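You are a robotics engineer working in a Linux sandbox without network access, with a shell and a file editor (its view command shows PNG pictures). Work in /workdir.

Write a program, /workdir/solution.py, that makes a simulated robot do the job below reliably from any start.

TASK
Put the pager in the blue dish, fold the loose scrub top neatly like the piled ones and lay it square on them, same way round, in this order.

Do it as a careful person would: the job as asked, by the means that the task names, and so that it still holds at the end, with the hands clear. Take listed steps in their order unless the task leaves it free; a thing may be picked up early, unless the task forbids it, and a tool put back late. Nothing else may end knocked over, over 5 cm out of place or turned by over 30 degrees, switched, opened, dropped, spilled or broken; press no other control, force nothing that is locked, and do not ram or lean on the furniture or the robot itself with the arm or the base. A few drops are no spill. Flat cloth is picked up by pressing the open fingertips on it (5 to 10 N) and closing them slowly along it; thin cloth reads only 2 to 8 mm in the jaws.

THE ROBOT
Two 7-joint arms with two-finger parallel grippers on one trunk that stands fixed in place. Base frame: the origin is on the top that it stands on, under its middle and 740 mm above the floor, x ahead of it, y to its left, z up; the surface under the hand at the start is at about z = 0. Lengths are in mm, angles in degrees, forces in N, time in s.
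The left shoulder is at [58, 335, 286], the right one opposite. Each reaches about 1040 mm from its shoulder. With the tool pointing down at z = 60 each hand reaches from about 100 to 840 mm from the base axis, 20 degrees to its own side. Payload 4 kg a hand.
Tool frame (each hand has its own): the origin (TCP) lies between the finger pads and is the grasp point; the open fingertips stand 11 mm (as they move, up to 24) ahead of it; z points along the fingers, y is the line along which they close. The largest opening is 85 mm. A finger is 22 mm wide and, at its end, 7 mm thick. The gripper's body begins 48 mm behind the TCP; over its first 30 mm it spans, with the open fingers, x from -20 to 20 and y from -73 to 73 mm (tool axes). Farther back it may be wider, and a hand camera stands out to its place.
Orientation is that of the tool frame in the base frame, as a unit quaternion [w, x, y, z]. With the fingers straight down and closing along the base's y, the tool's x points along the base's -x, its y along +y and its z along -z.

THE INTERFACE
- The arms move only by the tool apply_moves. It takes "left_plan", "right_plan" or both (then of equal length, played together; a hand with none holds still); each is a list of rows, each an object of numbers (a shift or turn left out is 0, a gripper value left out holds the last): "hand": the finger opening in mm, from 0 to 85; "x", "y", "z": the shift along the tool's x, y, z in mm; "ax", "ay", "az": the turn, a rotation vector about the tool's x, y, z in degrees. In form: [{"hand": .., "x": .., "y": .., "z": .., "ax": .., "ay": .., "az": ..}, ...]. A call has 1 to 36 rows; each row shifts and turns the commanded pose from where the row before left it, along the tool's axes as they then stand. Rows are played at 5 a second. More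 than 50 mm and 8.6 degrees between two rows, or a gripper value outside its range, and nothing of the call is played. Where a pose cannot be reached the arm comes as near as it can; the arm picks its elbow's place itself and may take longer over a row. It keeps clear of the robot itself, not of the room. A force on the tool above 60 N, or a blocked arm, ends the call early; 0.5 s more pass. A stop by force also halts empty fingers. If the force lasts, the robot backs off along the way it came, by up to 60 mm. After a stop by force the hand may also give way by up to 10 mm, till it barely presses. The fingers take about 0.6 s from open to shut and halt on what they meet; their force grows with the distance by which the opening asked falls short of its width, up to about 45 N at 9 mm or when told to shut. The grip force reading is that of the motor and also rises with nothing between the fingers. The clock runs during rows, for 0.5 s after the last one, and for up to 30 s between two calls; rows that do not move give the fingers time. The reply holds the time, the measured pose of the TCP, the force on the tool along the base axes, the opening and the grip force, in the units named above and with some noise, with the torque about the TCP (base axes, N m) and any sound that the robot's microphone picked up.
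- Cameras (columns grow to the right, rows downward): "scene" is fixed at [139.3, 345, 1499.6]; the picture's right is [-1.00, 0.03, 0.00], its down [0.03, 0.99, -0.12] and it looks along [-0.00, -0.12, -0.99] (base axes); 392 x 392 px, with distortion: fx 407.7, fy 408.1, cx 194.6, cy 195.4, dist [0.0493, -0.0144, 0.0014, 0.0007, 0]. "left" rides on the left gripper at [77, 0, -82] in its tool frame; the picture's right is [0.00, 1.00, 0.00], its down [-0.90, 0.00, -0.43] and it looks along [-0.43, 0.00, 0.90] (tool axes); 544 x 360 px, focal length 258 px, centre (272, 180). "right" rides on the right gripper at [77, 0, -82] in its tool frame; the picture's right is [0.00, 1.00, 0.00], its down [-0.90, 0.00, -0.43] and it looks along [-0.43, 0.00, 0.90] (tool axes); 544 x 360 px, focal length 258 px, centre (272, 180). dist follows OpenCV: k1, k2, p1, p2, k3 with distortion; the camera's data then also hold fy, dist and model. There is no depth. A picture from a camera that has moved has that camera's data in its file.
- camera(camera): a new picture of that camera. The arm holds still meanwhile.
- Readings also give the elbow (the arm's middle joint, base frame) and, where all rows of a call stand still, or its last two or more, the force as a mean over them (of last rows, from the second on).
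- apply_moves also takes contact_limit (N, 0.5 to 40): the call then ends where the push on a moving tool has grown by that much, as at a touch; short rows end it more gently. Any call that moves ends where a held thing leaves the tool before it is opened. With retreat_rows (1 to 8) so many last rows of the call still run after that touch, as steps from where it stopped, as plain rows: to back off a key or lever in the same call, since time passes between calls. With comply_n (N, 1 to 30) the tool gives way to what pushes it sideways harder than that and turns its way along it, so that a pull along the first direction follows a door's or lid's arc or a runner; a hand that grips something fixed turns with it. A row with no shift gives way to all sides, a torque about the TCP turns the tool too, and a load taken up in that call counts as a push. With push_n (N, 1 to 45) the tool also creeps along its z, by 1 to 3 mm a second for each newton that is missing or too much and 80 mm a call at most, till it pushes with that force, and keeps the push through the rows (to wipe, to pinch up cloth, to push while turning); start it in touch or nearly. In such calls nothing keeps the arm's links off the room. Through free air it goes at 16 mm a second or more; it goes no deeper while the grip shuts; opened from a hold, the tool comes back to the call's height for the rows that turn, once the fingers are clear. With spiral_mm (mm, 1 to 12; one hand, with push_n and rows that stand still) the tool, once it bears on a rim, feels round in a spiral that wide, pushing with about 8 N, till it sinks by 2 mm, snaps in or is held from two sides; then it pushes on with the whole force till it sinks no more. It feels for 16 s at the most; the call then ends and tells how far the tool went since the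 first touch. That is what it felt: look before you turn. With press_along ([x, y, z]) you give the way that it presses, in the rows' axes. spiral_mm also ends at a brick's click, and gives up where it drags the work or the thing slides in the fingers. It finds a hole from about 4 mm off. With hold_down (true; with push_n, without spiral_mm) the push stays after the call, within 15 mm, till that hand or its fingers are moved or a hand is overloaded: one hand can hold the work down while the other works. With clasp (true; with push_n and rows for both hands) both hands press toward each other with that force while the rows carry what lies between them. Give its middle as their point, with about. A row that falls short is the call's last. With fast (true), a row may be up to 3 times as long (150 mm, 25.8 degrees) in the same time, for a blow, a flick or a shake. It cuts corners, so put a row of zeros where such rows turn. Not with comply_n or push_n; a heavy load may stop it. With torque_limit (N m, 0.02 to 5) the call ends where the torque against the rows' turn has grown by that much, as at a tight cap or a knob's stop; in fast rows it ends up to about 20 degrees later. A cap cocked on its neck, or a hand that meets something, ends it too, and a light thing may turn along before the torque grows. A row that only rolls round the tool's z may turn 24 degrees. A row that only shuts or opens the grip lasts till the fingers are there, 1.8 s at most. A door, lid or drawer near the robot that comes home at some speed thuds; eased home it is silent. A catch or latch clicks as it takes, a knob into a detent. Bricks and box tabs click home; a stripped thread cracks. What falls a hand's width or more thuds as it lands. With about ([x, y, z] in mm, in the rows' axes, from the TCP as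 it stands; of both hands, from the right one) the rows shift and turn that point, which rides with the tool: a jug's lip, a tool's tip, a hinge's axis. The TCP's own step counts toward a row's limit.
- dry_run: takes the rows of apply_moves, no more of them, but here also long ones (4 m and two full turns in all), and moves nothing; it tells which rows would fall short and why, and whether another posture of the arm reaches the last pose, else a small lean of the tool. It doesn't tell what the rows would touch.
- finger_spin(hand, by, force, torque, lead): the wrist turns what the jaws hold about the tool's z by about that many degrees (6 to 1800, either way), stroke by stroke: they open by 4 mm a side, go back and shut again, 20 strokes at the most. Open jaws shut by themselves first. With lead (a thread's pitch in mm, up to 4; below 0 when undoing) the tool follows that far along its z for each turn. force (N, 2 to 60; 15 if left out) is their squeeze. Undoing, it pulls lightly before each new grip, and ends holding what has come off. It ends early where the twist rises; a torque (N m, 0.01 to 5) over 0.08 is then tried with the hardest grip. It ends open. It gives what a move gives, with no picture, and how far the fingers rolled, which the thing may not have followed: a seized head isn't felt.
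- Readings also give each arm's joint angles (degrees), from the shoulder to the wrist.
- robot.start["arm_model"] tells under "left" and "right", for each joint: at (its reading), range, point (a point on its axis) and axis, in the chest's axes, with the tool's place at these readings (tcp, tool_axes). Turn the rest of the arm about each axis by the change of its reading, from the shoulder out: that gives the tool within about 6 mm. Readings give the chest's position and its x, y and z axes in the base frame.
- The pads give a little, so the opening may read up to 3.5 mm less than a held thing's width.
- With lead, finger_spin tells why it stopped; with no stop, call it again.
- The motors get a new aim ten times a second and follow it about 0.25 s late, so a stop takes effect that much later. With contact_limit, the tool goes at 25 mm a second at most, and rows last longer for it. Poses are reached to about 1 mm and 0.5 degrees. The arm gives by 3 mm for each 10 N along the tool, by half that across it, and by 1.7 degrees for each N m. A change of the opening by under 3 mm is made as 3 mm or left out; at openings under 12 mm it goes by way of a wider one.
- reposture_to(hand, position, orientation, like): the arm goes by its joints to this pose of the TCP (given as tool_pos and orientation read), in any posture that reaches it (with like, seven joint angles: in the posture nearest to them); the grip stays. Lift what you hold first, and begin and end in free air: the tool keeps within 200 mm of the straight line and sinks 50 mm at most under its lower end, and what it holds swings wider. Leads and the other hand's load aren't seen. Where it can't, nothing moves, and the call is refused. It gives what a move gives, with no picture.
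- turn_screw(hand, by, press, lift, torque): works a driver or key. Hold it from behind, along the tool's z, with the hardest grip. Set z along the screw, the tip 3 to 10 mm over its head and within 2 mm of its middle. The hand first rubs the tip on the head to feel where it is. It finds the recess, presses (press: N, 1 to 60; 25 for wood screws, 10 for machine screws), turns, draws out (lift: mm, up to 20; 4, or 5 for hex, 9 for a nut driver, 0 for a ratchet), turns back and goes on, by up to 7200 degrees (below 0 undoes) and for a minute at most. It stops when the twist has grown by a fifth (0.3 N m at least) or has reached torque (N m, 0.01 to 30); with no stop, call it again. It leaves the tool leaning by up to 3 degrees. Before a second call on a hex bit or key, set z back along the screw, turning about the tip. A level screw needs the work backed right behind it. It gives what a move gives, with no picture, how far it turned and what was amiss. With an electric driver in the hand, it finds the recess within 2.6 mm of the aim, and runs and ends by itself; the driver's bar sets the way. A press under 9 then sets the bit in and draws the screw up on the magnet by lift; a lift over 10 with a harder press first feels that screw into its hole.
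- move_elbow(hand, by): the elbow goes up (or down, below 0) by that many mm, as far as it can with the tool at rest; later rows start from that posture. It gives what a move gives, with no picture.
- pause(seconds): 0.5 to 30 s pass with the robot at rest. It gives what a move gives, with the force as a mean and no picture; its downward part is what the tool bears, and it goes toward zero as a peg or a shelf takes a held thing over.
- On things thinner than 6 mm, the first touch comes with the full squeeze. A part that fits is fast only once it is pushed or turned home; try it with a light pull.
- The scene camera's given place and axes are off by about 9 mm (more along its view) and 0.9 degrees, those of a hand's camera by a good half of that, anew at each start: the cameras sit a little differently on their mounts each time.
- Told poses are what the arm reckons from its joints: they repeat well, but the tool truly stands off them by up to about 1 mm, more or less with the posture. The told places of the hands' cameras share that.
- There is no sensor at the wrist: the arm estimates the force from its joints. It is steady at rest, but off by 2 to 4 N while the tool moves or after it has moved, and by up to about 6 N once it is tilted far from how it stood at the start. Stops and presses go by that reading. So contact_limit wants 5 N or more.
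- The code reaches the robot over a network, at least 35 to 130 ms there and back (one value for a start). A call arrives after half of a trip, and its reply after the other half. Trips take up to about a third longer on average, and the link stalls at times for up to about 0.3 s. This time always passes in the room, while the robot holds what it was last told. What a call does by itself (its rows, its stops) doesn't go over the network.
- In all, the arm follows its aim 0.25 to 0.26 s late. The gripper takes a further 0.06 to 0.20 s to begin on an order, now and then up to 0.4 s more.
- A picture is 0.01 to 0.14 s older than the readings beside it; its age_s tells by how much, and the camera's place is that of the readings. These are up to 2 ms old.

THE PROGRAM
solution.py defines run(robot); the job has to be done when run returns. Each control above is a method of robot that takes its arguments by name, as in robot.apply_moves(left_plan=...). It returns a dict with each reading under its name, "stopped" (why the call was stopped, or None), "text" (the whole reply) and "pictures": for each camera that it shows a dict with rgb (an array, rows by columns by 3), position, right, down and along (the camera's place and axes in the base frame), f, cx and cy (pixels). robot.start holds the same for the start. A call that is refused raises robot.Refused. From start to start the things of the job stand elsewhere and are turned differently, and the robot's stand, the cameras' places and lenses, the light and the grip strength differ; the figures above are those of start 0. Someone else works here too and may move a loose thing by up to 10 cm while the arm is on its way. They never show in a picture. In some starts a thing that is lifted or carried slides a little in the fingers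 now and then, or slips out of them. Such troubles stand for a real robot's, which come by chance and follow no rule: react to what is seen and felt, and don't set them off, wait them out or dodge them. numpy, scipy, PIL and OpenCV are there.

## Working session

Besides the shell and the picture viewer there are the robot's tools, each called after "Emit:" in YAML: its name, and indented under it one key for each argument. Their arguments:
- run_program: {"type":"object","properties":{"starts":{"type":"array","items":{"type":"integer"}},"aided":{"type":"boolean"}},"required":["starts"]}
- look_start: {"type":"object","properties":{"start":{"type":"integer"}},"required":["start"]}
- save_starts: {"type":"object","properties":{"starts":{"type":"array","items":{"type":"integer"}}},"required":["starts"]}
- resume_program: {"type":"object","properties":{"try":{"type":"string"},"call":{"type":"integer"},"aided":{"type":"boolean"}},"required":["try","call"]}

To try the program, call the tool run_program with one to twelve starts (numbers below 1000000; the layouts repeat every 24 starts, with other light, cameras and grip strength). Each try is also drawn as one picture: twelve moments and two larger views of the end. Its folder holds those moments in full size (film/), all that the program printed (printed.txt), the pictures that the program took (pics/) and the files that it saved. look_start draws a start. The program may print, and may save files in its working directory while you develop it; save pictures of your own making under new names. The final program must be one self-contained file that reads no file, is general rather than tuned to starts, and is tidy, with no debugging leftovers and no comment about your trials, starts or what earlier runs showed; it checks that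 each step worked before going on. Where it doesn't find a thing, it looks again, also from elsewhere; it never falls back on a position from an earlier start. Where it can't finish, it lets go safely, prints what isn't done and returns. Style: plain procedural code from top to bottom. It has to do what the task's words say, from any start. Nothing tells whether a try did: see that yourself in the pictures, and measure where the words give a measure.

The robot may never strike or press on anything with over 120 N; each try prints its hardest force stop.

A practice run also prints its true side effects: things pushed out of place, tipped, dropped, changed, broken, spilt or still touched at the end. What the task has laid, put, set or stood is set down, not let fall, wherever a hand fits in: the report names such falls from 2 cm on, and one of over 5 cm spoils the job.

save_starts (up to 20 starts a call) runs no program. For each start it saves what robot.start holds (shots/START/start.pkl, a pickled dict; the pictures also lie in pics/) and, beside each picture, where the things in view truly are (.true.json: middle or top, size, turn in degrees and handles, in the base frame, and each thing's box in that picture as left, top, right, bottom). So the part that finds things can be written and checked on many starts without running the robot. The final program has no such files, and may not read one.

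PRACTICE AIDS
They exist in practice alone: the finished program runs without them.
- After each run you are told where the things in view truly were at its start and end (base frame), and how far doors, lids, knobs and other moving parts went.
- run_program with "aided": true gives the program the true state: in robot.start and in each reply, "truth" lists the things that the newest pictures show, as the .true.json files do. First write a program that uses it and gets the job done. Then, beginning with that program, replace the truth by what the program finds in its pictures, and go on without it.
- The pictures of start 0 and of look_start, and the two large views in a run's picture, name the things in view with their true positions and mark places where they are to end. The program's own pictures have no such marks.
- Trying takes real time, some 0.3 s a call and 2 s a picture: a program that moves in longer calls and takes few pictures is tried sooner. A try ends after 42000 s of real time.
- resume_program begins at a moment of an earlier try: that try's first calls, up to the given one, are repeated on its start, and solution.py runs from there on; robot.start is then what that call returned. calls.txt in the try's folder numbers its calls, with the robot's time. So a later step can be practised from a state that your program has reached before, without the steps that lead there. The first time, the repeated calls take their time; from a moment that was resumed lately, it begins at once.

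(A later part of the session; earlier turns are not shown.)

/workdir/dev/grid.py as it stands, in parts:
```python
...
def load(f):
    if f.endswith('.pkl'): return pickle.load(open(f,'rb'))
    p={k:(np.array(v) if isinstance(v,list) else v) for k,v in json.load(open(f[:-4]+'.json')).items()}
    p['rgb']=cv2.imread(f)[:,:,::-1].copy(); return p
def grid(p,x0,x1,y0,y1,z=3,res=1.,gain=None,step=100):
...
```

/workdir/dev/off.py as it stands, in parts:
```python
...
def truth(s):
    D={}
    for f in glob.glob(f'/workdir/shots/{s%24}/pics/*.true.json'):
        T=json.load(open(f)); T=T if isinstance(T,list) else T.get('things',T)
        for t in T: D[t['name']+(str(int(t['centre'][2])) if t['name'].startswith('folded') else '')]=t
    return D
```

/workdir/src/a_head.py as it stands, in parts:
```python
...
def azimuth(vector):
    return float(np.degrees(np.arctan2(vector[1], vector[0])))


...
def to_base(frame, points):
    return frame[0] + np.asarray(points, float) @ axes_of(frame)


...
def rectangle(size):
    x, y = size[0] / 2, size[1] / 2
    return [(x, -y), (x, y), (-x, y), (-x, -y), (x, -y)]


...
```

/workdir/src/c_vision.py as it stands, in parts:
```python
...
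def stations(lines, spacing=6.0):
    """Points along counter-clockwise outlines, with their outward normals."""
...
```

```bash
cd /workdir; for f in dev/exp_route3.py dev/exp_cross3.py dev/exp_transfer1.py dev/off.py dev/t_cal.py dev/grid.py dev/last.sh dev/tile.py; do echo "#### $f"; cat $f; done; ls runs; ls shots
```

```text
#### dev/exp_route3.py
import sys; sys.path.insert(0,'/workdir/dev')
from lib import *
def run(robot):
    init(robot); var=variant()
    m,a=from0([t for t in robot.start['truth'] if t['name']=='teal scrub top'][0])
    pager_truth()
    travel(left=(P(450,200,150),ori(-20)),right=campose([400,-60,330],[380,0,0],120))
    pinch({'left':(m((472,108)),-20+a)})
    go(step=35,left=fit('left',P(m((450,190)),220),20)); status()
    cam('right','r'); brief()
    c=np.array(shirt()['own_corners'][1][:2])+[-11,30]
    pinch({'right':(c,154+a)},z0=-1)
    both([((440,300,330,45),(400,-46,250,130)),((420,420,500,70),(410,-80,500,100)),((400,480,600,70),(400,-105,630,90))])
    both([((x,480,z,70),(x,-105,z+30,90)) for x,z in [(290,570),(170,450)]]+[((x,480,z,70),(x+35,-105,z,90)) for x,z in [(280,340),(575,40)]])
    letgo(40,(10,0,100))
    overview('up'); t=shirt()
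    n=np.array(t['neck'][:2]); hm=(np.array(t['own_corners'][0][:2])+t['own_corners'][1][:2])/2; ev=(hm-n)/np.linalg.norm(hm-n); eu=np.array([-ev[1],ev[0]])
    print('len',np.linalg.norm(hm-n),ev,eu)
    A=n+134*eu+40*ev; B=hm+134*eu-22*ev; hd=az(-ev)
    pinch({'left':(A,hd),'right':(B,hd)})
    yl,yr=A[1]+1,A[1]-np.linalg.norm(A-B)-1
    both([((x,yl,z,90),(x,yr,z,90)) for x,z in [(520,100),(500,540),(650,520),(650,400)]])
    cam('scene','hang'); brief()
    both([((x,yl,z,90),(x,yr,z,90)) for x,z in [(450,300),(260,110),(190,33)]])
    letgo(36,(-8,0,80))
    overview('down'); t=shirt()
    n=np.array(t['neck'][:2]); H=np.array(t['own_corners'][0][:2])
    hm=H-248*np.array([1,0]); ev=(hm-n)/np.linalg.norm(hm-n); eu=np.array([-ev[1],ev[0]]); print(ev,eu)
    A=n+268*eu+100*ev; B=H-22*eu-22*ev; hd=az(-ev)
    pinch({'left':(A,hd),'right':(B,hd)},z0=0)
    arc=lambda C,r,t:tuple(C-eu*r*(1-np.cos(np.radians(t)))*1.0)+(24+(r-18)*np.sin(np.radians(t))+(10 if t>170 else 0),90)
    pts=[]
    for t_ in (30,60,90,120,150,180):
        q=[]
        for C,r in ((A,268-143),(B,226-143)):
            k=r-18; s,c_=np.sin(np.radians(t_)),np.cos(np.radians(t_))
            q.append(tuple(C-eu*(r-k*c_))+(24+k*s*.9+(12 if t_>170 else 5),90))
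        pts.append(q)
    both(pts,step=25)
    letgo(36,(0,0,80))
    overview('strip'); status()
#### dev/exp_cross3.py
import sys; sys.path.insert(0,'/workdir/dev')
from lib import *
def run(robot):
    init(robot)
    yh=-111
    L=np.array([458-5,yh+14]); R=np.array([198+5,yh+16])
    travel(left=(P(L,230),ori(0)),right=(P(R,230),ori(0)))
    bite({'left':(L,0,90),'right':(R,0,90)},opening=42,tilt=5,n=6)
    cam('left','l');cam('right','r')
    W=lambda pts:[((L[0]-8,y,h+24,0),(R[0]-4,y,h+24,0)) for y,h in pts]
    both(W([(-70,80),(-40,200),(-120,260),(-230,260)])); cam('left','l'); cam('right','r'); brief()
    y0=shirt()['neck'][1]+20
    both(W([(y0-s,h) for s,h in [(380,280),(300,265),(200,200),(135,110),(100,18)]])); cam('left','l'); cam('right','r'); brief()
    grip(1,left=36,right=36)
    through({h:[(pose(h)[0]+d,None) for d in ([0,0,-3],[0,50,-3],[0,60,80])] for h in HANDS},step=15); status('comb')
    overview('packet',(400,130)); t=shirt(); brief()
#### dev/exp_transfer1.py
import sys; sys.path.insert(0,'/workdir/dev')
from lib import *
def perp(e): return np.array([-e[1],e[0]])
def run(robot):
    init(robot)
    c0,a0=np.array([320,115.]),90; c1,a1=np.array([365,80.]),40
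    def at(t,z): 
        c=c0+(c1-c0)*t; a=a0+(a1-a0)*t; e=unit(a)
        return {'left':(P(c+85*e,z),ori(a)),'right':(P(c-130*e,z),ori(a-180))}
    travel(**{h:v+(60,) for h,v in at(0,110).items()})
    through({h:[at(0,z)[h] for z in (45,36)] for h in HANDS},step=25); status('down')
    z={h:pose(h)[0][2] for h in HANDS}
    play({h:[at(t,z[h])[h] for t in [0,0,0]+list(np.linspace(0,1,11))] for h in HANDS},push_n=4); status('turned')
    go(**{h:(pose(h)[0]+[0,0,80],None) for h in HANDS})
    p=overview('packet',(420,90))
    Q=cloth_pts(p,z=10); (cx,cy),(w,l),a=cv2.minAreaRect(Q.astype('f4'))
    a=a1+wrap((a-a1)*4)/4; e=unit(a); n=perp(e); V,U=Q@e,Q@n; print('axis',a,'len',np.ptp(V),'wid',np.ptp(U))
    tip=V.max(); band=(V<tip-55)&(V>tip-90); spots={}
    for h,u in (('left',U[band].max()-22),('right',U[band].min()+22)):
        edge=V[abs(U-u)<11].max(); print(h,'s edge',tip-edge)
        spots[h]=((edge+3-29)*e+u*n,a-90,a+180)
    travel(**{h:(P(s[0],200),ori(s[1])) for h,s in spots.items()})
    bite(spots,opening=58,tilt=10,n=7,z0=5); cam('left','l');cam('right','r')
    A,B=spots['left'][0],spots['right'][0]; m=(A+B)/2; half=np.linalg.norm(A-B)/2; sh=tip-m@e; Lh=np.ptp(V)-sh; print('hang',Lh,half,sh)
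    def W(c,a,z): return tuple(tuple(c+k*half*perp(unit(a)))+(z,a-90) for k in (1,-1))
    both([W(m-d*e,a,24+h) for d,h in [(10,60),(60,200),(170,330),(200,430)]]); cam('left','l');cam('right','r'); cam('scene','s'); brief()
    pc,pa=np.array([349,-310.]),5; pe=unit(pa); far=pc+183*pe
    both([W(np.array([450,-120.]),20,470),W(far+20*pe,pa,470)])
    both([W(far-d*pe,pa,59+24+h) for d,h in [(-20,Lh+10),(0,Lh-25),(60,Lh-75),(150,Lh-150),(Lh-75,90),(Lh,14)]],step=30); cam('left','l');cam('right','r'); brief()
    grip(1,left=40,right=40)
    through({h:[fit(h,pose(h)[0]+P(-d*pe,z),pa-90) for d,z in ((0,-2),(50,-4),(55,80))] for h in HANDS},step=15); status('comb')
    travel(left=(P(400,250,300),ori(0)),right=(P(380,-350,300),ori(0)))
    travel(right=campose([330,-310,520],[350,-310,59],0)+(85,))
    cam('right','end'); brief(); print(shirt())
#### dev/off.py
"""offline helpers: load saved pictures through the program's own vision"""
import sys,json,glob,pickle,numpy as np,cv2,os
np.set_printoptions(precision=1,suppress=True,linewidth=200)
for f in sorted(glob.glob('/workdir/src/[a-y]_*.py')): exec(compile(open(f).read(),f,'exec'))
TC=np.array([[0,1,0],[-.9026,0,-.4305],[-.4305,0,.9026]]).T
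def raw(f):
    if f.endswith('.pkl'): return pickle.load(open(f,'rb'))
    p={k:(np.array(v) if isinstance(v,list) else v) for k,v in json.load(open(f[:-4]+'.json')).items()}
    p['rgb']=cv2.imread(f)[:,:,::-1].copy(); return p
def cam_axes(p): return np.stack([p['right'],p['down'],p['along']],1)
def mount(start,hand):
    p=start['pictures'][hand]; q=start[hand+'_orientation']; R=Rotation.from_quat([*q[1:],q[0]]).as_matrix()
    return R.T@(p['position']-np.array(start[hand+'_tool_pos'])),R.T@cam_axes(p)
def tool_of(p,m=(np.array([77,0,-82.]),TC)):
    R=cam_axes(p)@np.linalg.inv(m[1]); return p['position']-R@m[0],R
SURVEYS=[192,29,30,32,34,36,38,46,75,39,40,43]
def survey_pics(s,fix=True):
    out=[]
    for n in ('004_left','005_right'):
        p=raw(f'/workdir/runs/021_start{s}/pics/{n}.png'); pose=tool_of(p); p0=raw(f'/workdir/runs/021_start{s}/pics/000{n[3:]}.png'); e=mount_error(p0,tool_of(p0),85.2); e2=mount_error(p,pose,85.2)
        q=prepare(p,pose,85.2,e if fix else np.zeros(4)); q['e']=e; q['e2']=e2; q['pose']=pose; out.append(q)
    return out
def truth(s):
    D={}
    for f in glob.glob(f'/workdir/shots/{s%24}/pics/*.true.json'):
        T=json.load(open(f)); T=T if isinstance(T,list) else T.get('things',T)
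        for t in T: D[t['name']+(str(int(t['centre'][2])) if t['name'].startswith('folded') else '')]=t
    return D
#### dev/t_cal.py
exec(open('/workdir/dev/off.py').read())
R={False:[],True:[]};E=[]
for s in SURVEYS:
    T=truth(s); line=f'{s}'; t=T['teal scrub top']; n=np.array(t['neck'][:2]); a=azimuth(np.array(t['own_corners'][2][:2])-n)-azimuth((-126,-364))
    for fix in (False,True):
        for p in survey_pics(s,fix)[:1]:
            f,sh=align(p,'cloth',[neck_outline(-360,-76)+[(10,-60)]],(n,a),4,25)
            d=to_base(f,(-35,-190))-to_base((n,a),(-35,-190)); R[fix].append([*d@axes_of((n,a)).T,f[1]-a])
            line+=f'  {np.array(R[fix][-1])} {sh:.1f}'
    E+=[p['e']*[1,1,1,57.3] for p in survey_pics(s)]
    print(line,*[(None if p[k] is None else p[k]*[1,1,1,57.3]) for p in survey_pics(s) for k in('e','e2')])
for k in R: print(np.mean(R[k],0),np.std(R[k],0))
print(np.mean(E,0),np.std(E,0))
#### dev/grid.py
import sys,pickle,json; sys.path.insert(0,'/workdir/dev')
from lib import *
def load(f):
    if f.endswith('.pkl'): return pickle.load(open(f,'rb'))
    p={k:(np.array(v) if isinstance(v,list) else v) for k,v in json.load(open(f[:-4]+'.json')).items()}
    p['rgb']=cv2.imread(f)[:,:,::-1].copy(); return p
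def grid(p,x0,x1,y0,y1,z=3,res=1.,gain=None,step=100):
    im=topview(p,x0,x1,y0,y1,z,res).astype('f4')
    im=np.clip(im*(gain or 200/np.percentile(im,90)),0,255).astype('u1')[:,:,::-1].copy()
    for x in range(int(np.ceil(x0/step))*step,int(x1),step):
        for y in range(int(np.ceil(y0/step))*step,int(y1),step):
            cv2.drawMarker(im,(int((y-y0)/res),int((x-x0)/res)),(0,0,255),cv2.MARKER_CROSS,7,1)
        cv2.putText(im,str(x),(0,int((x-x0)/res)+4),0,.4,(0,255,255),1)
    for y in range(int(np.ceil(y0/step))*step,int(y1),step): cv2.putText(im,str(y),(int((y-y0)/res)-10,10),0,.4,(0,255,255),1)
    return im
if __name__=='__main__':
    a=[float(v) for v in sys.argv[1].split(',')]
    ims=[grid(load(f),*a) for f in sys.argv[2:]]
    if len(ims)>2:
        if len(ims)%2: ims.append(ims[0]*0)
        o=np.vstack([np.hstack(ims[i:i+2]) for i in range(0,len(ims),2)])
    else: o=np.hstack(ims)
    cv2.imwrite('/workdir/dev/t.png',o)
#### dev/last.sh
#!/bin/bash
# usage: last.sh cols scale [pattern]
d=$(ls -d /workdir/runs/*/ | tail -1); echo $d
python3 /workdir/dev/tile.py /workdir/dev/t.png $1 $2 $d${3:-v*}.png
#### dev/tile.py
import sys,cv2,numpy as np
out=sys.argv[1];cols=int(sys.argv[2]);sc=float(sys.argv[3])
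ims=[cv2.imread(f) for f in sys.argv[4:]]
ims=[cv2.resize(i,None,fx=sc,fy=sc,interpolation=cv2.INTER_CUBIC if sc>1 else cv2.INTER_AREA) for i in ims]
H=max(i.shape[0] for i in ims);W=max(i.shape[1] for i in ims)
R=(len(ims)+cols-1)//cols
o=np.zeros((R*H,cols*W,3),np.uint8)
for k,i in enumerate(ims):
    y,x=k//cols*H,k%cols*W
    o[y:y+i.shape[0],x:x+i.shape[1]]=i
    cv2.putText(o,sys.argv[4+k].split('/')[-1][:-4],(x+3,y+14),0,0.45,(0,0,255),1)
cv2.imwrite(out,o)
002_start1
004_start0
005_start0
006_start0
007_start0
007_start24
008_start120
008_start144
008_start168
008_start48
008_start72
008_start96
009_start0
010_start0
011_start0
012_start0
013_start0
013_start72
014_start0
015_start0
016_start0
016_start2
017_start0
018_start0
019_start0
020_start0
021_start192
021_start29
021_start30
021_start32
021_start34
021_start36
021_start38
021_start39
021_start40
021_start43
021_start46
021_start75
0
1
10
11
12
13
14
15
16
17
18
19
2
20
21
22
23
24
27
3
4
5
51
6
7
8
9
```

```bash
cd /workdir; python3 dev/grid.py 0,760,-260,720,3,1.6 runs/016_start0/up.pkl runs/016_start0/down.pkl runs/016_start0/strip.pkl runs/019_start0/packet.pkl; cp dev/t.png dev/t2.png; python3 dev/tile.py dev/t3.png 2 1.0 runs/021_start29/pics/004_left.png runs/021_start29/pics/005_right.png runs/021_start75/pics/004_left.png runs/021_start75/pics/005_right.png; cat solution.py | head -40
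```

```text
import sys; sys.path.insert(0,'/workdir/dev')
from lib import *
import json
def run(robot):
    init(robot); T={}; shots={}
    def shot(c,name):
        p=cam(c); p['tool']=pose(c); p['width']=S['r'][c+'_width']; p['hand']=c; p['truth']=S['truth']; shots[name]=p
        for t in S['truth']: T[t['name']+(str(int(t['centre'][2])) if t['name'].startswith('folded') else '')]=t
    travel(left=(P(380,330,450),ori(0)),right=(P(380,-330,450),ori(0)))
    travel(left=(P(400,300,610),ori(0,6)),right=(P(400,-300,610),ori(0,6))); shot('left','surveyL'); shot('right','surveyR')
    shots['scene']=cam('scene')
    d=robot.dry_run(left_plan=to_rows(pose('left'),[(P(64,-157,300),ori(-60)),(P(64,-157,24),ori(-60))])); print({k:v for k,v in d.items() if k!='pictures'})
    def view(h,xy,z,height,name,hd=None):
        xy=np.array(xy[:2],float); hd=az(xy-SH[h][:2]) if hd is None else hd
        p,R=campose(P(xy-25*unit(hd),z+height),P(xy-25*unit(hd),z),hd)
        f=fit(h,p,hd,pref=lean_of(R)); travel(**{h:f}); shot(h,name)
    pl=T['folded teal scrub top49']; view('right',pl['centre'],59,400,'pile',wrap(2*pl['yaw']-60)/2+30)
    view('right',T['pager']['centre'],20,250,'pager')
    travel(right=(P(400,-400,350),ori(0)))
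    view('left',T['teal scrub top']['centre'],5,480,'top')
    m,a=from0(T['teal scrub top']); view('left',m((472,108)),3,260,'shoulder')
    view('left',T['dish']['top'] if 'top' in T['dish'] else T['dish']['centre'],20,330,'dish')
    pickle.dump((shots,T),open('shots.pk','wb'))
```

View /workdir/dev/t2.png

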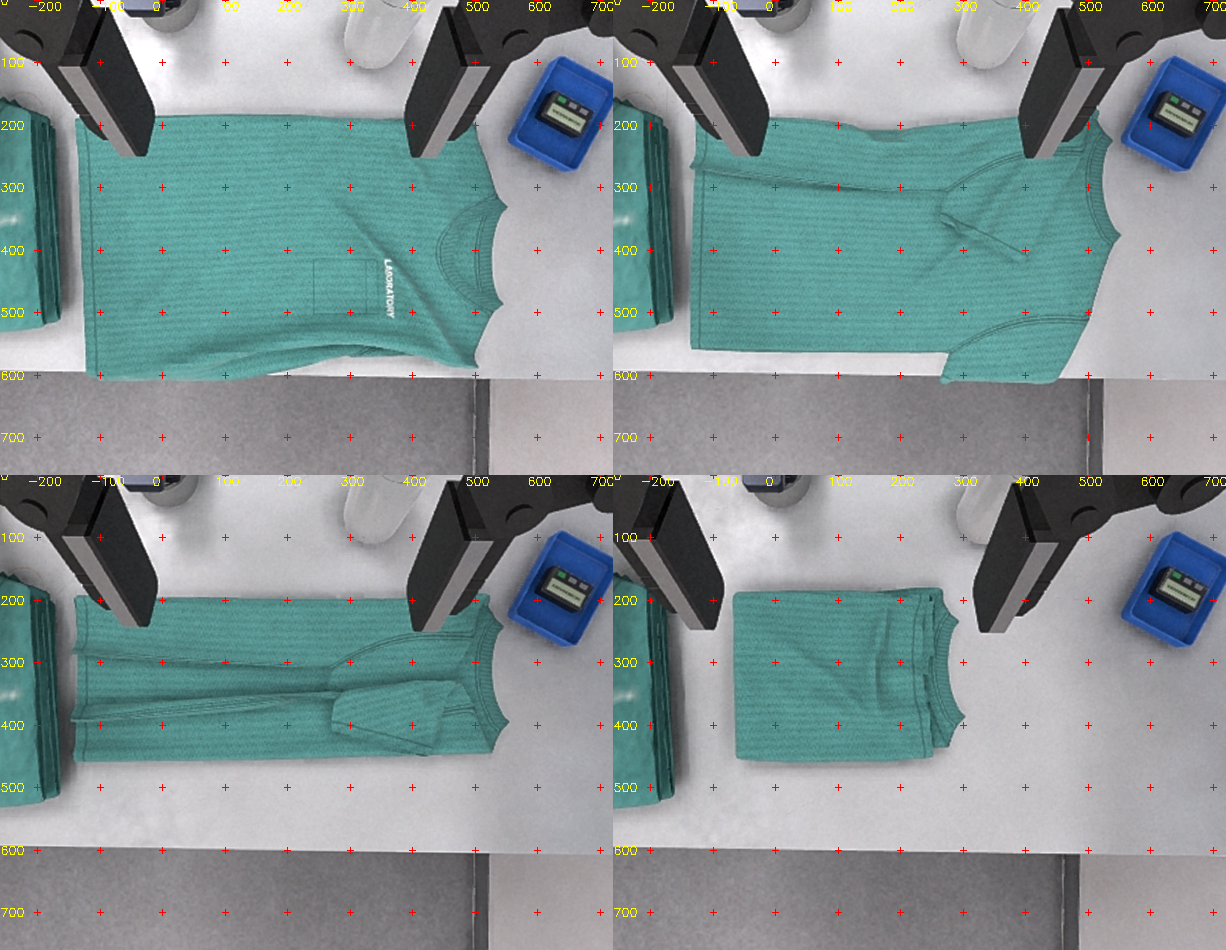

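View /workdir/dev/t3.png

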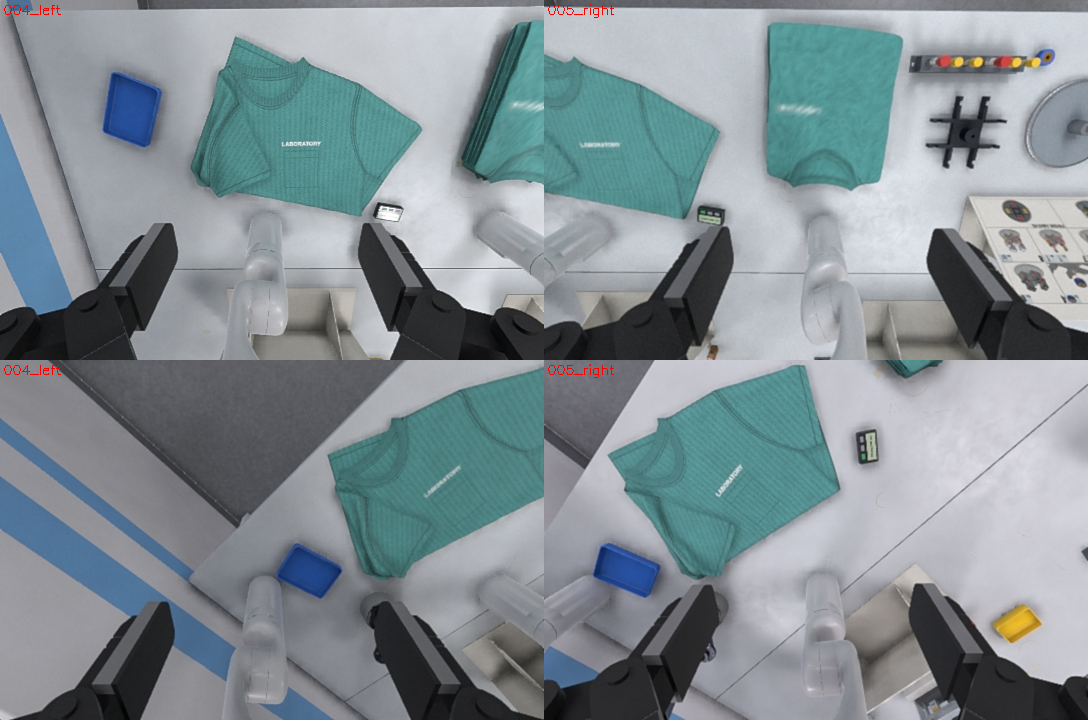

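View /workdir/start0/pics/000_scene.png

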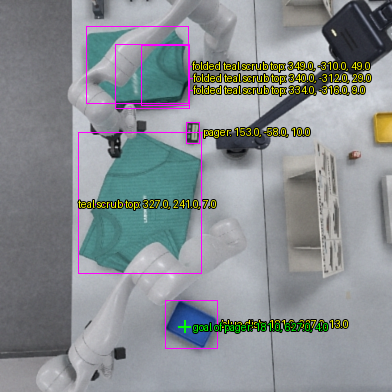

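```bash
cd /workdir; cat > /tmp/a.py <<'E'
exec(open('/workdir/dev/off.py').read())
print(truth(0))
for s in range(24):
    T=truth(s)
    P=[t for k,t in T.items() if k.startswith('folded')]
    if not P or 'blue dish' not in T: print(s,list(T)); continue
    top=max(P,key=lambda t:t['centre'][2])
    if top['centre'][0]>600: continue
    ymax=max(to_base((np.array(t['centre'][:2]),t['yaw']-90),rectangle(PILE_SIZE))[:,1].max() for t in P)
    d=T['blue dish']; D=to_base((np.array(d['centre'][:2]),d['yaw']+90),rectangle(DISH_SIZE))
    pts,_=stations([D],4)
    m=lambda a,b:(pts[(pts[:,0]>a)&(pts[:,0]<b),1].min()-ymax).round() if ((pts[:,0]>a)&(pts[:,0]<b)).any() else 999
    t=T['teal scrub top']; n=np.array(t['neck'][:2]); a=azimuth(np.array(t['own_corners'][2][:2])-n)-azimuth((-126,-364))
    print(s,len(P),'pile',top['centre'][:2],top['yaw'],'ymax',round(ymax),'dish',d['centre'][:2],'gap',m(150,260),m(260,420),m(420,600),'neck',n,round(a),'tip gap',round(t['own_corners'][1][1]-ymax),'pager',T.get('pager',{}).get('centre'))
E
python3 /tmp/a.py
```

```text
{'pager': {'name': 'pager', 'centre': [153.0, -58.0, 10.0], 'size': [72.0, 46.0, 20.0], 'yaw': 83.0, 'tilt': 0, 'foot_top_z': [0.0, 20.0]}, 'dish': {'name': 'dish', 'top': [181.0, 627.0, 4.0], 'size': [104.0, 144.0], 'yaw': 62.0}, 'teal scrub top': {'name': 'teal scrub top', 'centre': [327.0, 241.0, 7.0], 'corners': [[579.0, 374.0, 2.0], [238.0, 491.0, 24.0], [125.0, 44.0, 10.0], [368.0, -84.0, 3.0]], 'top_z': 48.0, 'own_corners': [[579.0, 374.0, 2.0], [370.0, -76.0, 2.0], [387.0, -66.0, 5.0], [279.0, 303.0, 9.0]], 'lies_open': 0.49, 'neck': [513.0, 298.0, 6.0], 'box': [0, 0, 162, 202]}, 'blue dish': {'name': 'blue dish', 'centre': [181.0, 627.0, 13.0], 'size': [110.0, 150.0, 25.0], 'yaw': 62.0, 'tilt': 0, 'foot_top_z':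 [0.0, 25.0]}, 'folded teal scrub top49': {'name': 'folded teal scrub top', 'centre': [349.0, -310.0, 49.0], 'size': [286.0, 372.0, 20.0], 'yaw': 95.0, 'tilt': 0, 'foot_top_z': [39.0, 59.0]}, 'folded teal scrub top29': {'name': 'folded teal scrub top', 'centre': [340.0, -312.0, 29.0], 'size': [286.0, 372.0, 20.0], 'yaw': 96.0, 'tilt': 0, 'foot_top_z': [16.0, 41.0]}, 'folded teal scrub top9': {'name': 'folded teal scrub top', 'centre': [334.0, -316.0, 9.0], 'size': [286.0, 372.0, 20.0], 'yaw': 93.0, 'tilt': 0, 'foot_top_z': [-4.0, 22.0]}}
0 3 pile [349.0, -310.0] 95.0 ymax -150 dish [181.0, 627.0] gap 694.0 767.0 999 neck [513. 298.] 0 tip gap 74 pager [153.0, -58.0, 10.0]
1 3 pile [379.0, -333.0] 93.0 ymax -177 dish [234.0, 628.0] gap 744.0 736.0 999 neck [513. 298.] 0 tip gap 101 pager [182.0, -93.0, 10.0]
2 3 pile [398.0, -302.0] 90.0 ymax -152 dish [279.0, 610.0] gap 698.0 704.0 999 neck [506. 316.] 0 tip gap 93 pager [195.0, -60.0, 10.0]
3 ['pager', 'dish', 'teal scrub top', 'folded teal scrub top49', 'folded teal scrub top29', 'folded teal scrub top9']
4 3 pile [358.0, -318.0] 99.0 ymax -144 dish [384.0, 651.0] gap 999 713.0 753.0 neck [513. 298.] 0 tip gap 68 pager [280.0, -105.0, 10.0]
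5 3 pile [382.0, -334.0] 86.0 ymax -165 dish [390.0, 648.0] gap 999 742.0 735.0 neck [484. 315.] 0 tip gap 106 pager [109.0, -15.0, 10.0]
6 3 pile [358.0, -327.0] 92.0 ymax -172 dish [180.0, 608.0] gap 700.0 763.0 999 neck [485. 340.] 2 tip gap 134 pager [127.0, -61.0, 10.0]
7 ['pager', 'dish', 'teal scrub top', 'blue dish']
8 ['pager', 'dish', 'teal scrub top', 'blue dish']
9 3 pile [371.0, -333.0] 95.0 ymax -174 dish [184.0, 637.0] gap 751.0 768.0 999 neck [528. 323.] -1 tip gap 126 pager [273.0, -113.0, 10.0]
10 ['pager', 'dish', 'teal scrub top', 'blue dish']
11 ['pager', 'dish', 'teal scrub top', 'blue dish']
12 3 pile [394.0, -320.0] 90.0 ymax -170 dish [224.0, 629.0] gap 732.0 749.0 999 neck [492. 343.] 1 tip gap 137 pager [103.0, -17.0, 10.0]
13 2 pile [367.0, -321.0] 87.0 ymax -164 dish [360.0, 613.0] gap 999 697.0 730.0 neck [513. 298.] 0 tip gap 88 pager [205.0, -90.0, 10.0]
14 ['pager', 'dish', 'teal scrub top', 'blue dish']
16 ['pager', 'dish', 'teal scrub top', 'folded teal scrub top49']
17 3 pile [379.0, -295.0] 95.0 ymax -135 dish [389.0, 662.0] gap 999 741.0 740.0 neck [513. 298.] 0 tip gap 59 pager [180.0, -106.0, 10.0]
18 3 pile [350.0, -319.0] 90.0 ymax -169 dish [269.0, 613.0] gap 723.0 696.0 999 neck [513. 298.] 0 tip gap 93 pager [178.0, -82.0, 10.0]
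19 ['pager', 'dish', 'teal scrub top', 'folded teal scrub top49', 'folded teal scrub top29', 'folded teal scrub top9']
20 ['pager', 'dish', 'teal scrub top', 'blue dish']
21 3 pile [367.0, -296.0] 97.0 ymax -130 dish [435.0, 658.0] gap 999 731.0 700.0 neck [519. 333.] -2 tip gap 94 pager [174.0, -117.0, 10.0]
22 1 pile [400.0, -301.0] 90.0 ymax -158 dish [421.0, 606.0] gap 999 702.0 679.0 neck [513. 298.] 0 tip gap 82 pager [78.0, -157.0, 10.0]
23 3 pile [393.0, -304.0] 88.0 ymax -147 dish [284.0, 668.0] gap 766.0 741.0 999 neck [513. 298.] 0 tip gap 71 pager [174.0, -60.0, 10.0]
```

```bash
cd /workdir; ls runs/020_start0 runs/020_start0/pics runs/016_start0 runs/016_start0/pics; python3 - <<'E'
import sys; sys.path.insert(0,'/workdir/dev')
from grid import *
a=grid(load('runs/020_start0/end.pkl'),110,590,-520,-100,70,.8,step=50)
b=grid(load('runs/020_start0/packet.pkl'),110,590,-160,320,10,.8,step=50)
cv2.imwrite('dev/t.png',np.hstack([a,b]))
E
tail -c 1500 runs/020_start0/printed.txt
```

```text
runs/016_start0:
calls.txt
down.pkl
film
film.png
hang.pkl
pics
printed.txt
r.pkl
solution.py
strip.pkl
up.pkl
v00_r.png
v01_up.png
v02_hang.png
v03_down.png
v04_strip.png

runs/016_start0/pics:
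000_left.json
000_left.png
000_right.json
000_right.png
000_scene.json
000_scene.png
022_right.json
022_right.png
035_left.json
035_left.png
043_scene.json
043_scene.png
050_left.json
050_left.png
061_left.json
061_left.png

runs/020_start0:
calls.txt
end.pkl
film
film.png
l.pkl
packet.pkl
pics
printed.txt
r.pkl
s.pkl
solution.py
v00_packet.png
v01_l.png
v02_r.png
v03_l.png
v04_r.png
v05_s.png
v06_l.png
v07_r.png
v08_end.png

runs/020_start0/pics:
092_left.json
092_left.png
099_left.json
099_left.png
105_left.json
105_left.png
106_right.json
106_right.png
109_left.json
109_left.png
110_right.json
110_right.png
111_scene.json
111_scene.png
114_left.json
114_left.png
115_right.json
115_right.png
121_right.json
121_right.png
1] neck [459, 211, 2] top 39.0 0.27
axis 47.72631072998047 len 363.9832486145039 wid 274.6523019956797
left s edge 22.93814306944097
right s edge 22.198202040442197
down t=185/95  |l [364, 266, 28] w58.0 F[-2, -1, 1] |r [534, 112, 28] w57.6 F[-1, 1, 1]
bite t=190/176  |l [364, 264, 30] w6.8 F[-3, -1, 12] |r [535, 112, 33] w9.2 F[-1, 2, 10]
hang 315.41507605956224 114.48590771193795 48.56817255494167
   SHORT right 7.5 0.4 [71.1, 23.2, 53.5, 58.5, -18.9, 106.3, -67.7]
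 t=194/246  |l [229, 116, 450] w6.0 F[-1, -2, 1] |r [394, -37, 447] w8.4 F[-1, 2, 0]
    H- [386, -30, 421] H+ [288, 76, 429] T+ [367, 14, 305] T- [376, -26, 352] neck [320, 58, 430] top 449.0 0.06
 t=199/305  |l [542, -178, 468] w6.0 F[-1, -2, 0] |r [560, -406, 469] w7.9 F[0, 2, 0]
 t=204/369  |l [208, -207, 100] w6.5 F[2, -2, 6] |r [227, -437, 99] w8.4 F[4, 2, 5]
    H- [222, -423, 74] H+ [209, -281, 90] T+ [354, -351, 87] T- [351, -396, 68] neck [235, -314, 90] top 97.0 0.24
comb t=210/442  |l [153, -212, 177] w40.4 F[0, -2, 1] |r [172, -441, 178] w40.4 F[1, 1, 0]
    H- [207, -417, 69] H+ [193, -286, 69] T+ [356, -350, 87] T- [352, -396, 68] neck [183, -312, 67] top 96.0 0.26
{'name': 'teal scrub top', 'centre': [349.0, -310.0, 72.0], 'corners': [[502.0, -429.0, 79.0], [488.0, -169.0, 67.0], [173.0, -199.0, 63.0], [188.0, -450.0, 69.0]], 'top_z': 96.0, 'own_corners': [[207.0, -417.0, 69.0], [193.0, -286.0, 69.0], [356.0, -350.0, 87.0], [352.0, -396.0, 68.0]], 'lies_open': 0.26, 'neck': [183.0, -312.0, 67.0]}
```

View /workdir/dev/t.png

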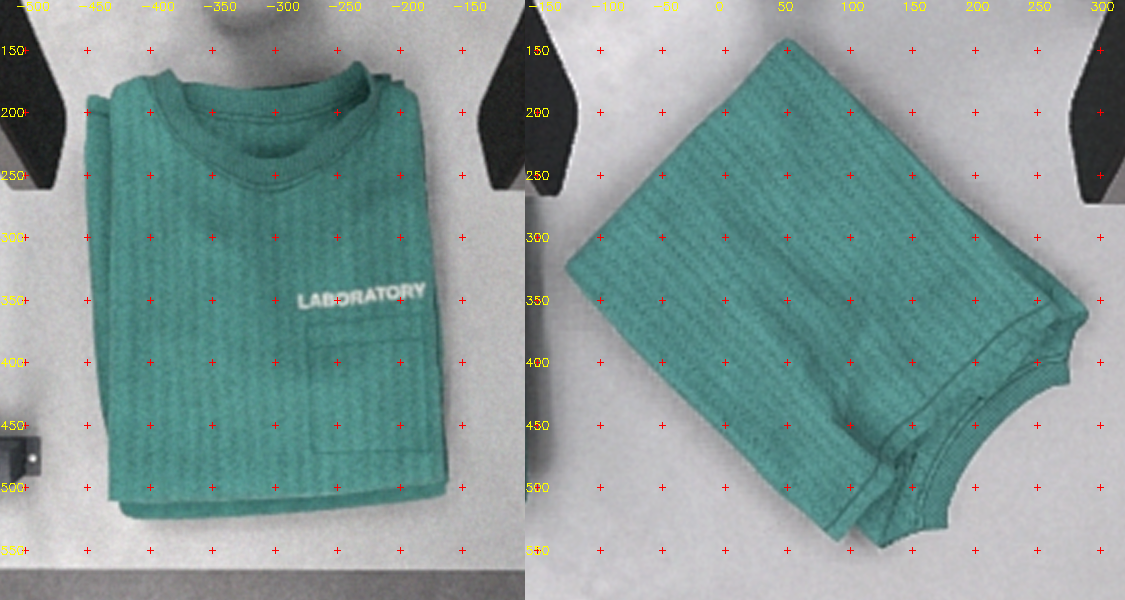

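```bash
cd /workdir; ls runs/019_start0/v*; python3 dev/tile.py dev/t.png 3 0.8 runs/019_start0/v0[0-5]*.png runs/016_start0/v00_r.png runs/016_start2/v00_r.png runs/020_start0/v06_l.png
```

```text
runs/019_start0/v00_l.png
runs/019_start0/v01_r.png
runs/019_start0/v02_l.png
runs/019_start0/v03_r.png
runs/019_start0/v04_l.png
runs/019_start0/v05_r.png
runs/019_start0/v06_packet.png
```

View /workdir/dev/t.png

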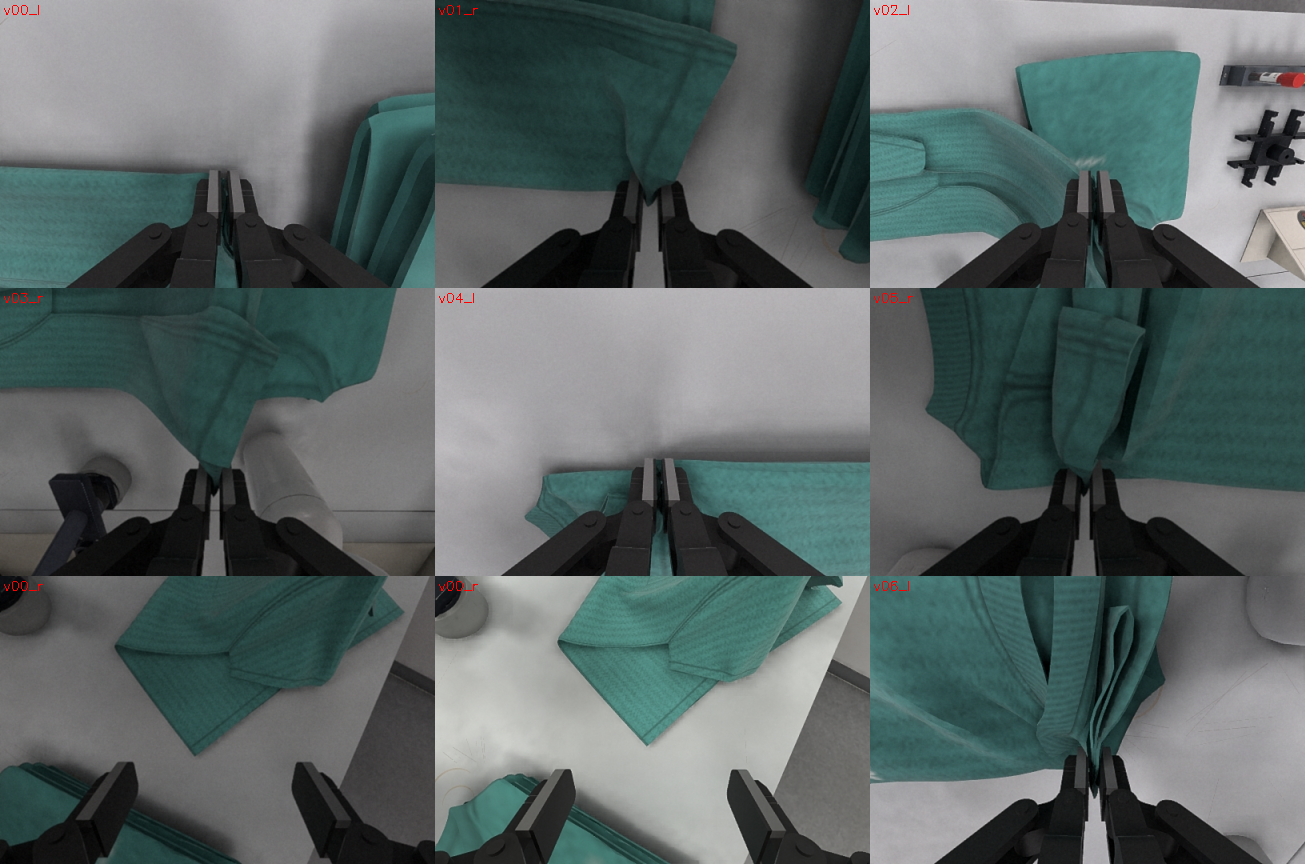

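```bash
cd /workdir; grep -E "H-|len|\[" runs/016_start0/printed.txt | grep -E "H-|len" ; echo; grep -E "H-|len" runs/016_start2/printed.txt; python3 - <<'E'
import sys; sys.path.insert(0,'/workdir/dev')
from grid import *
ims=[grid(load(f'runs/016_start{s}/{n}.pkl'),130,640,-200,600,4,1.3,step=50) for n in ('up','down','strip') for s in (0,2)]
cv2.imwrite('dev/t.png',np.vstack([np.hstack(ims[i:i+2]) for i in (0,2,4)]))
E
```

```text
    H- [584, 355, 2] H+ [383, -66, 2] T+ [507, 148, 30] T- [279, 306, 37] neck [487, 268, 46] top 204.0 0.43
   up H- [218, -142, 2] H+ [630, -119, -33] T+ [454, 406, 1] T- [331, 394, 1] neck [403, 525, 2] top 38.0 0.77
len 655.8362981720362 [ 0. -1.] [1. 0.]
    H- [648, -132, -6] H+ [676, -132, 303] T+ [680, 427, 160] T- [666, 419, -112] neck [650, 525, 253] top 388.0 0.13
   down H- [564, -137, 2] H+ [271, -134, 21] T+ [397, 408, 6] T- [628, 415, -48] neck [297, 521, 2] top 32.0 0.73
   strip H- [391, -139, 25] H+ [286, -141, 21] T+ [412, 408, 6] T- [421, 430, 17] neck [315, 525, 2] top 30.0 0.5

    H- [577, 375, 2] H+ [394, -37, 2] T+ [488, 180, 24] T- [273, 317, 30] neck [494, 303, 58] top 204.0 0.43
   up H- [251, -143, 2] H+ [627, -122, -37] T+ [469, 408, 4] T- [338, 389, 1] neck [405, 523, 2] top 33.0 0.76
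len 656.3811773657134 [ 0.1 -1. ] [1.  0.1]
    H- [662, -128, -20] H+ [676, -133, 314] T+ [668, 417, 149] T- [655, 420, -118] neck [658, 527, 245] top 383.0 0.14
   down H- [576, -133, 8] H+ [256, -136, 20] T+ [403, 399, 7] T- [623, 421, -55] neck [303, 520, 2] top 35.0 0.74
   strip H- [405, -136, 26] H+ [270, -142, 20] T+ [422, 393, 6] T- [430, 434, 13] neck [333, 526, 2] top 30.0 0.51
```

View /workdir/dev/t.png

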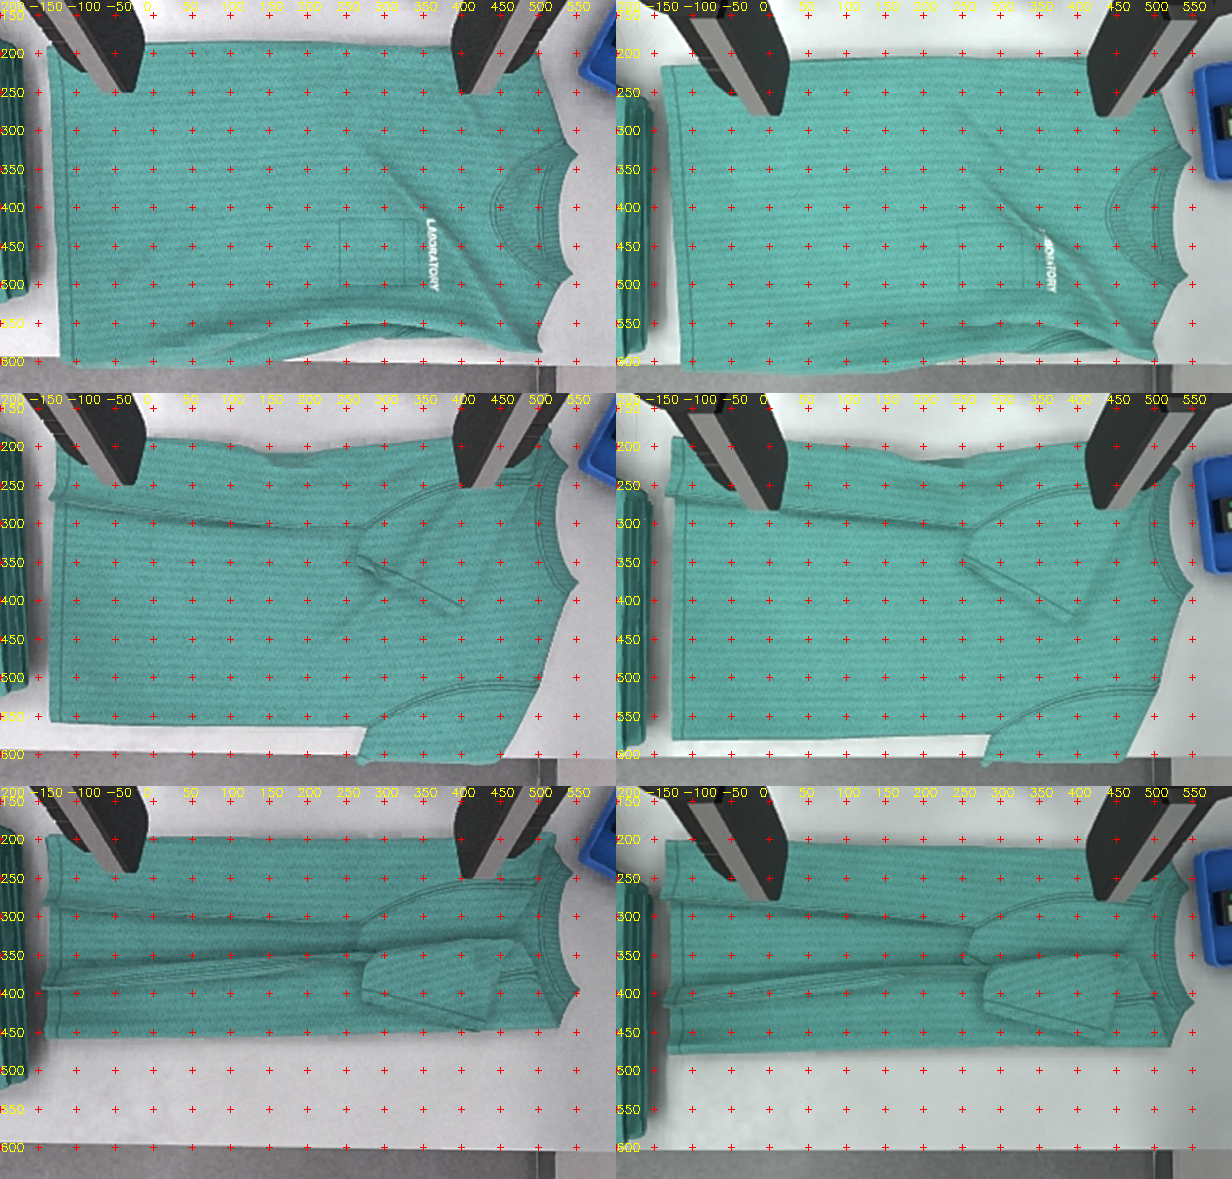

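```bash
cd /workdir; head -30 dev/exp_cross2.py; head -c 900 runs/018_start0/printed.txt; python3 dev/t_cal.py | tail -4
```

```text
import sys; sys.path.insert(0,'/workdir/dev')
from lib import *
def run(robot):
    init(robot)
    travel(left=(P(325,380,120),ori(0),0),right=(P(330,-200,230),ori(180)))
    go(left=(P(325,380,45),None)); go(step=10,left=(P(325,380,30),None)); status(); go(step=15,left=(P(325,412,30),None)); go(left=(P(325,412,120),None))
    overview('strip',(380,200)); t=shirt(); yh=(t['own_corners'][0][1]+t['own_corners'][1][1])/2
    L=np.array([457-13,yh+13]); R=np.array([195+4,yh+20])
    travel(left=(P(L,230),ori(45)),right=(P(R,230),ori(0)))
    bite({'left':(L,45,135),'right':(R,0,90)},opening=48,tilt=5)
    cam('left','l');cam('right','r')
    W=lambda pts:[((L[0]-16,y,h+24,30),(R[0]+2,y,h+24,0)) for y,h in pts]
    both(W([(-70,80),(-40,200),(-120,260),(-230,260)])); cam('left','l'); cam('right','r'); brief()
    y0=shirt()['neck'][1]+20
    both(W([(y0-s,h) for s,h in [(380,280),(300,265),(200,200),(130,110),(97,18)]])); cam('left','l'); cam('right','r'); brief()
    letgo(50,(0,15,80))
    overview('packet',(380,60)); t=shirt(); print(t)
 t=123/44  |l [326, 380, 30] w0.0 F[0, -2, 3] |r [330, -200, 230] w36.0 F[1, 0, 2]
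   strip H- [359, -114, 21] H+ [287, -114, 21] T+ [410, 437, 6] T- [420, 456, 18] neck [310, 550, 2] top 30.0 0.5
down t=137/148  |l [445, -102, 27] w48.0 F[0, -2, 0] |r [200, -96, 26] w48.0 F[0, 2, 1]
bite t=146/332  |l [445, -102, 27] w3.6 F[-2, -1, 8] |r [201, -94, 26] w4.3 F[1, 1, 8]
   SHORT left 4.3 0.2 [48.5, 51.1, -28.5, 36.2, 23.1, 88.7, -94.9]
 t=150/420  |l [429, -228, 280] w3.6 F[-1, 0, 2] |r [200, -231, 281] w4.3 F[1, 1, 1]
    H- [362, -250, 271] H+ [283, -251, 284] T+ [406, 152, 5] T- [416, 170, 17] neck [307, 269, 2] top 284.0 0.39
 t=155/542  |l [426, 191, 40] w3.6 F[-1, -2, 3] |r [201, 191, 40] w4.3 F[0, 1, 1]
    H- [362, 223, 38] H+ [275, 189, 55] T+ [405, 153, 5] T- [414, 171, 7] neck [307, 269, 2] top 55.0 0.26
   packet H- [362, 238, 16] H+ [284, 250, 4] T+ [405, 153, 5] T- [414, 17043  [  4.6 -13.1  -1.6] 1.0  [ 5.4 -5.8 -1.3] 1.0 [-1.   5.5  7.2 -0.4] [-1.5  2.9  4.4 -3.3] [ 3.  -0.4  5.   0.2] [ 4.2 -3.1  2.8  3.2]
[ 1.2 -5.8 -1.4] [5.9 6.2 0.5]
[ 2.8 -2.6 -1.2] [2.4 3.2 0.2]
[ 0.5 -1.1  3.8 -0.2] [3.5 3.6 4.8 0.4]
```

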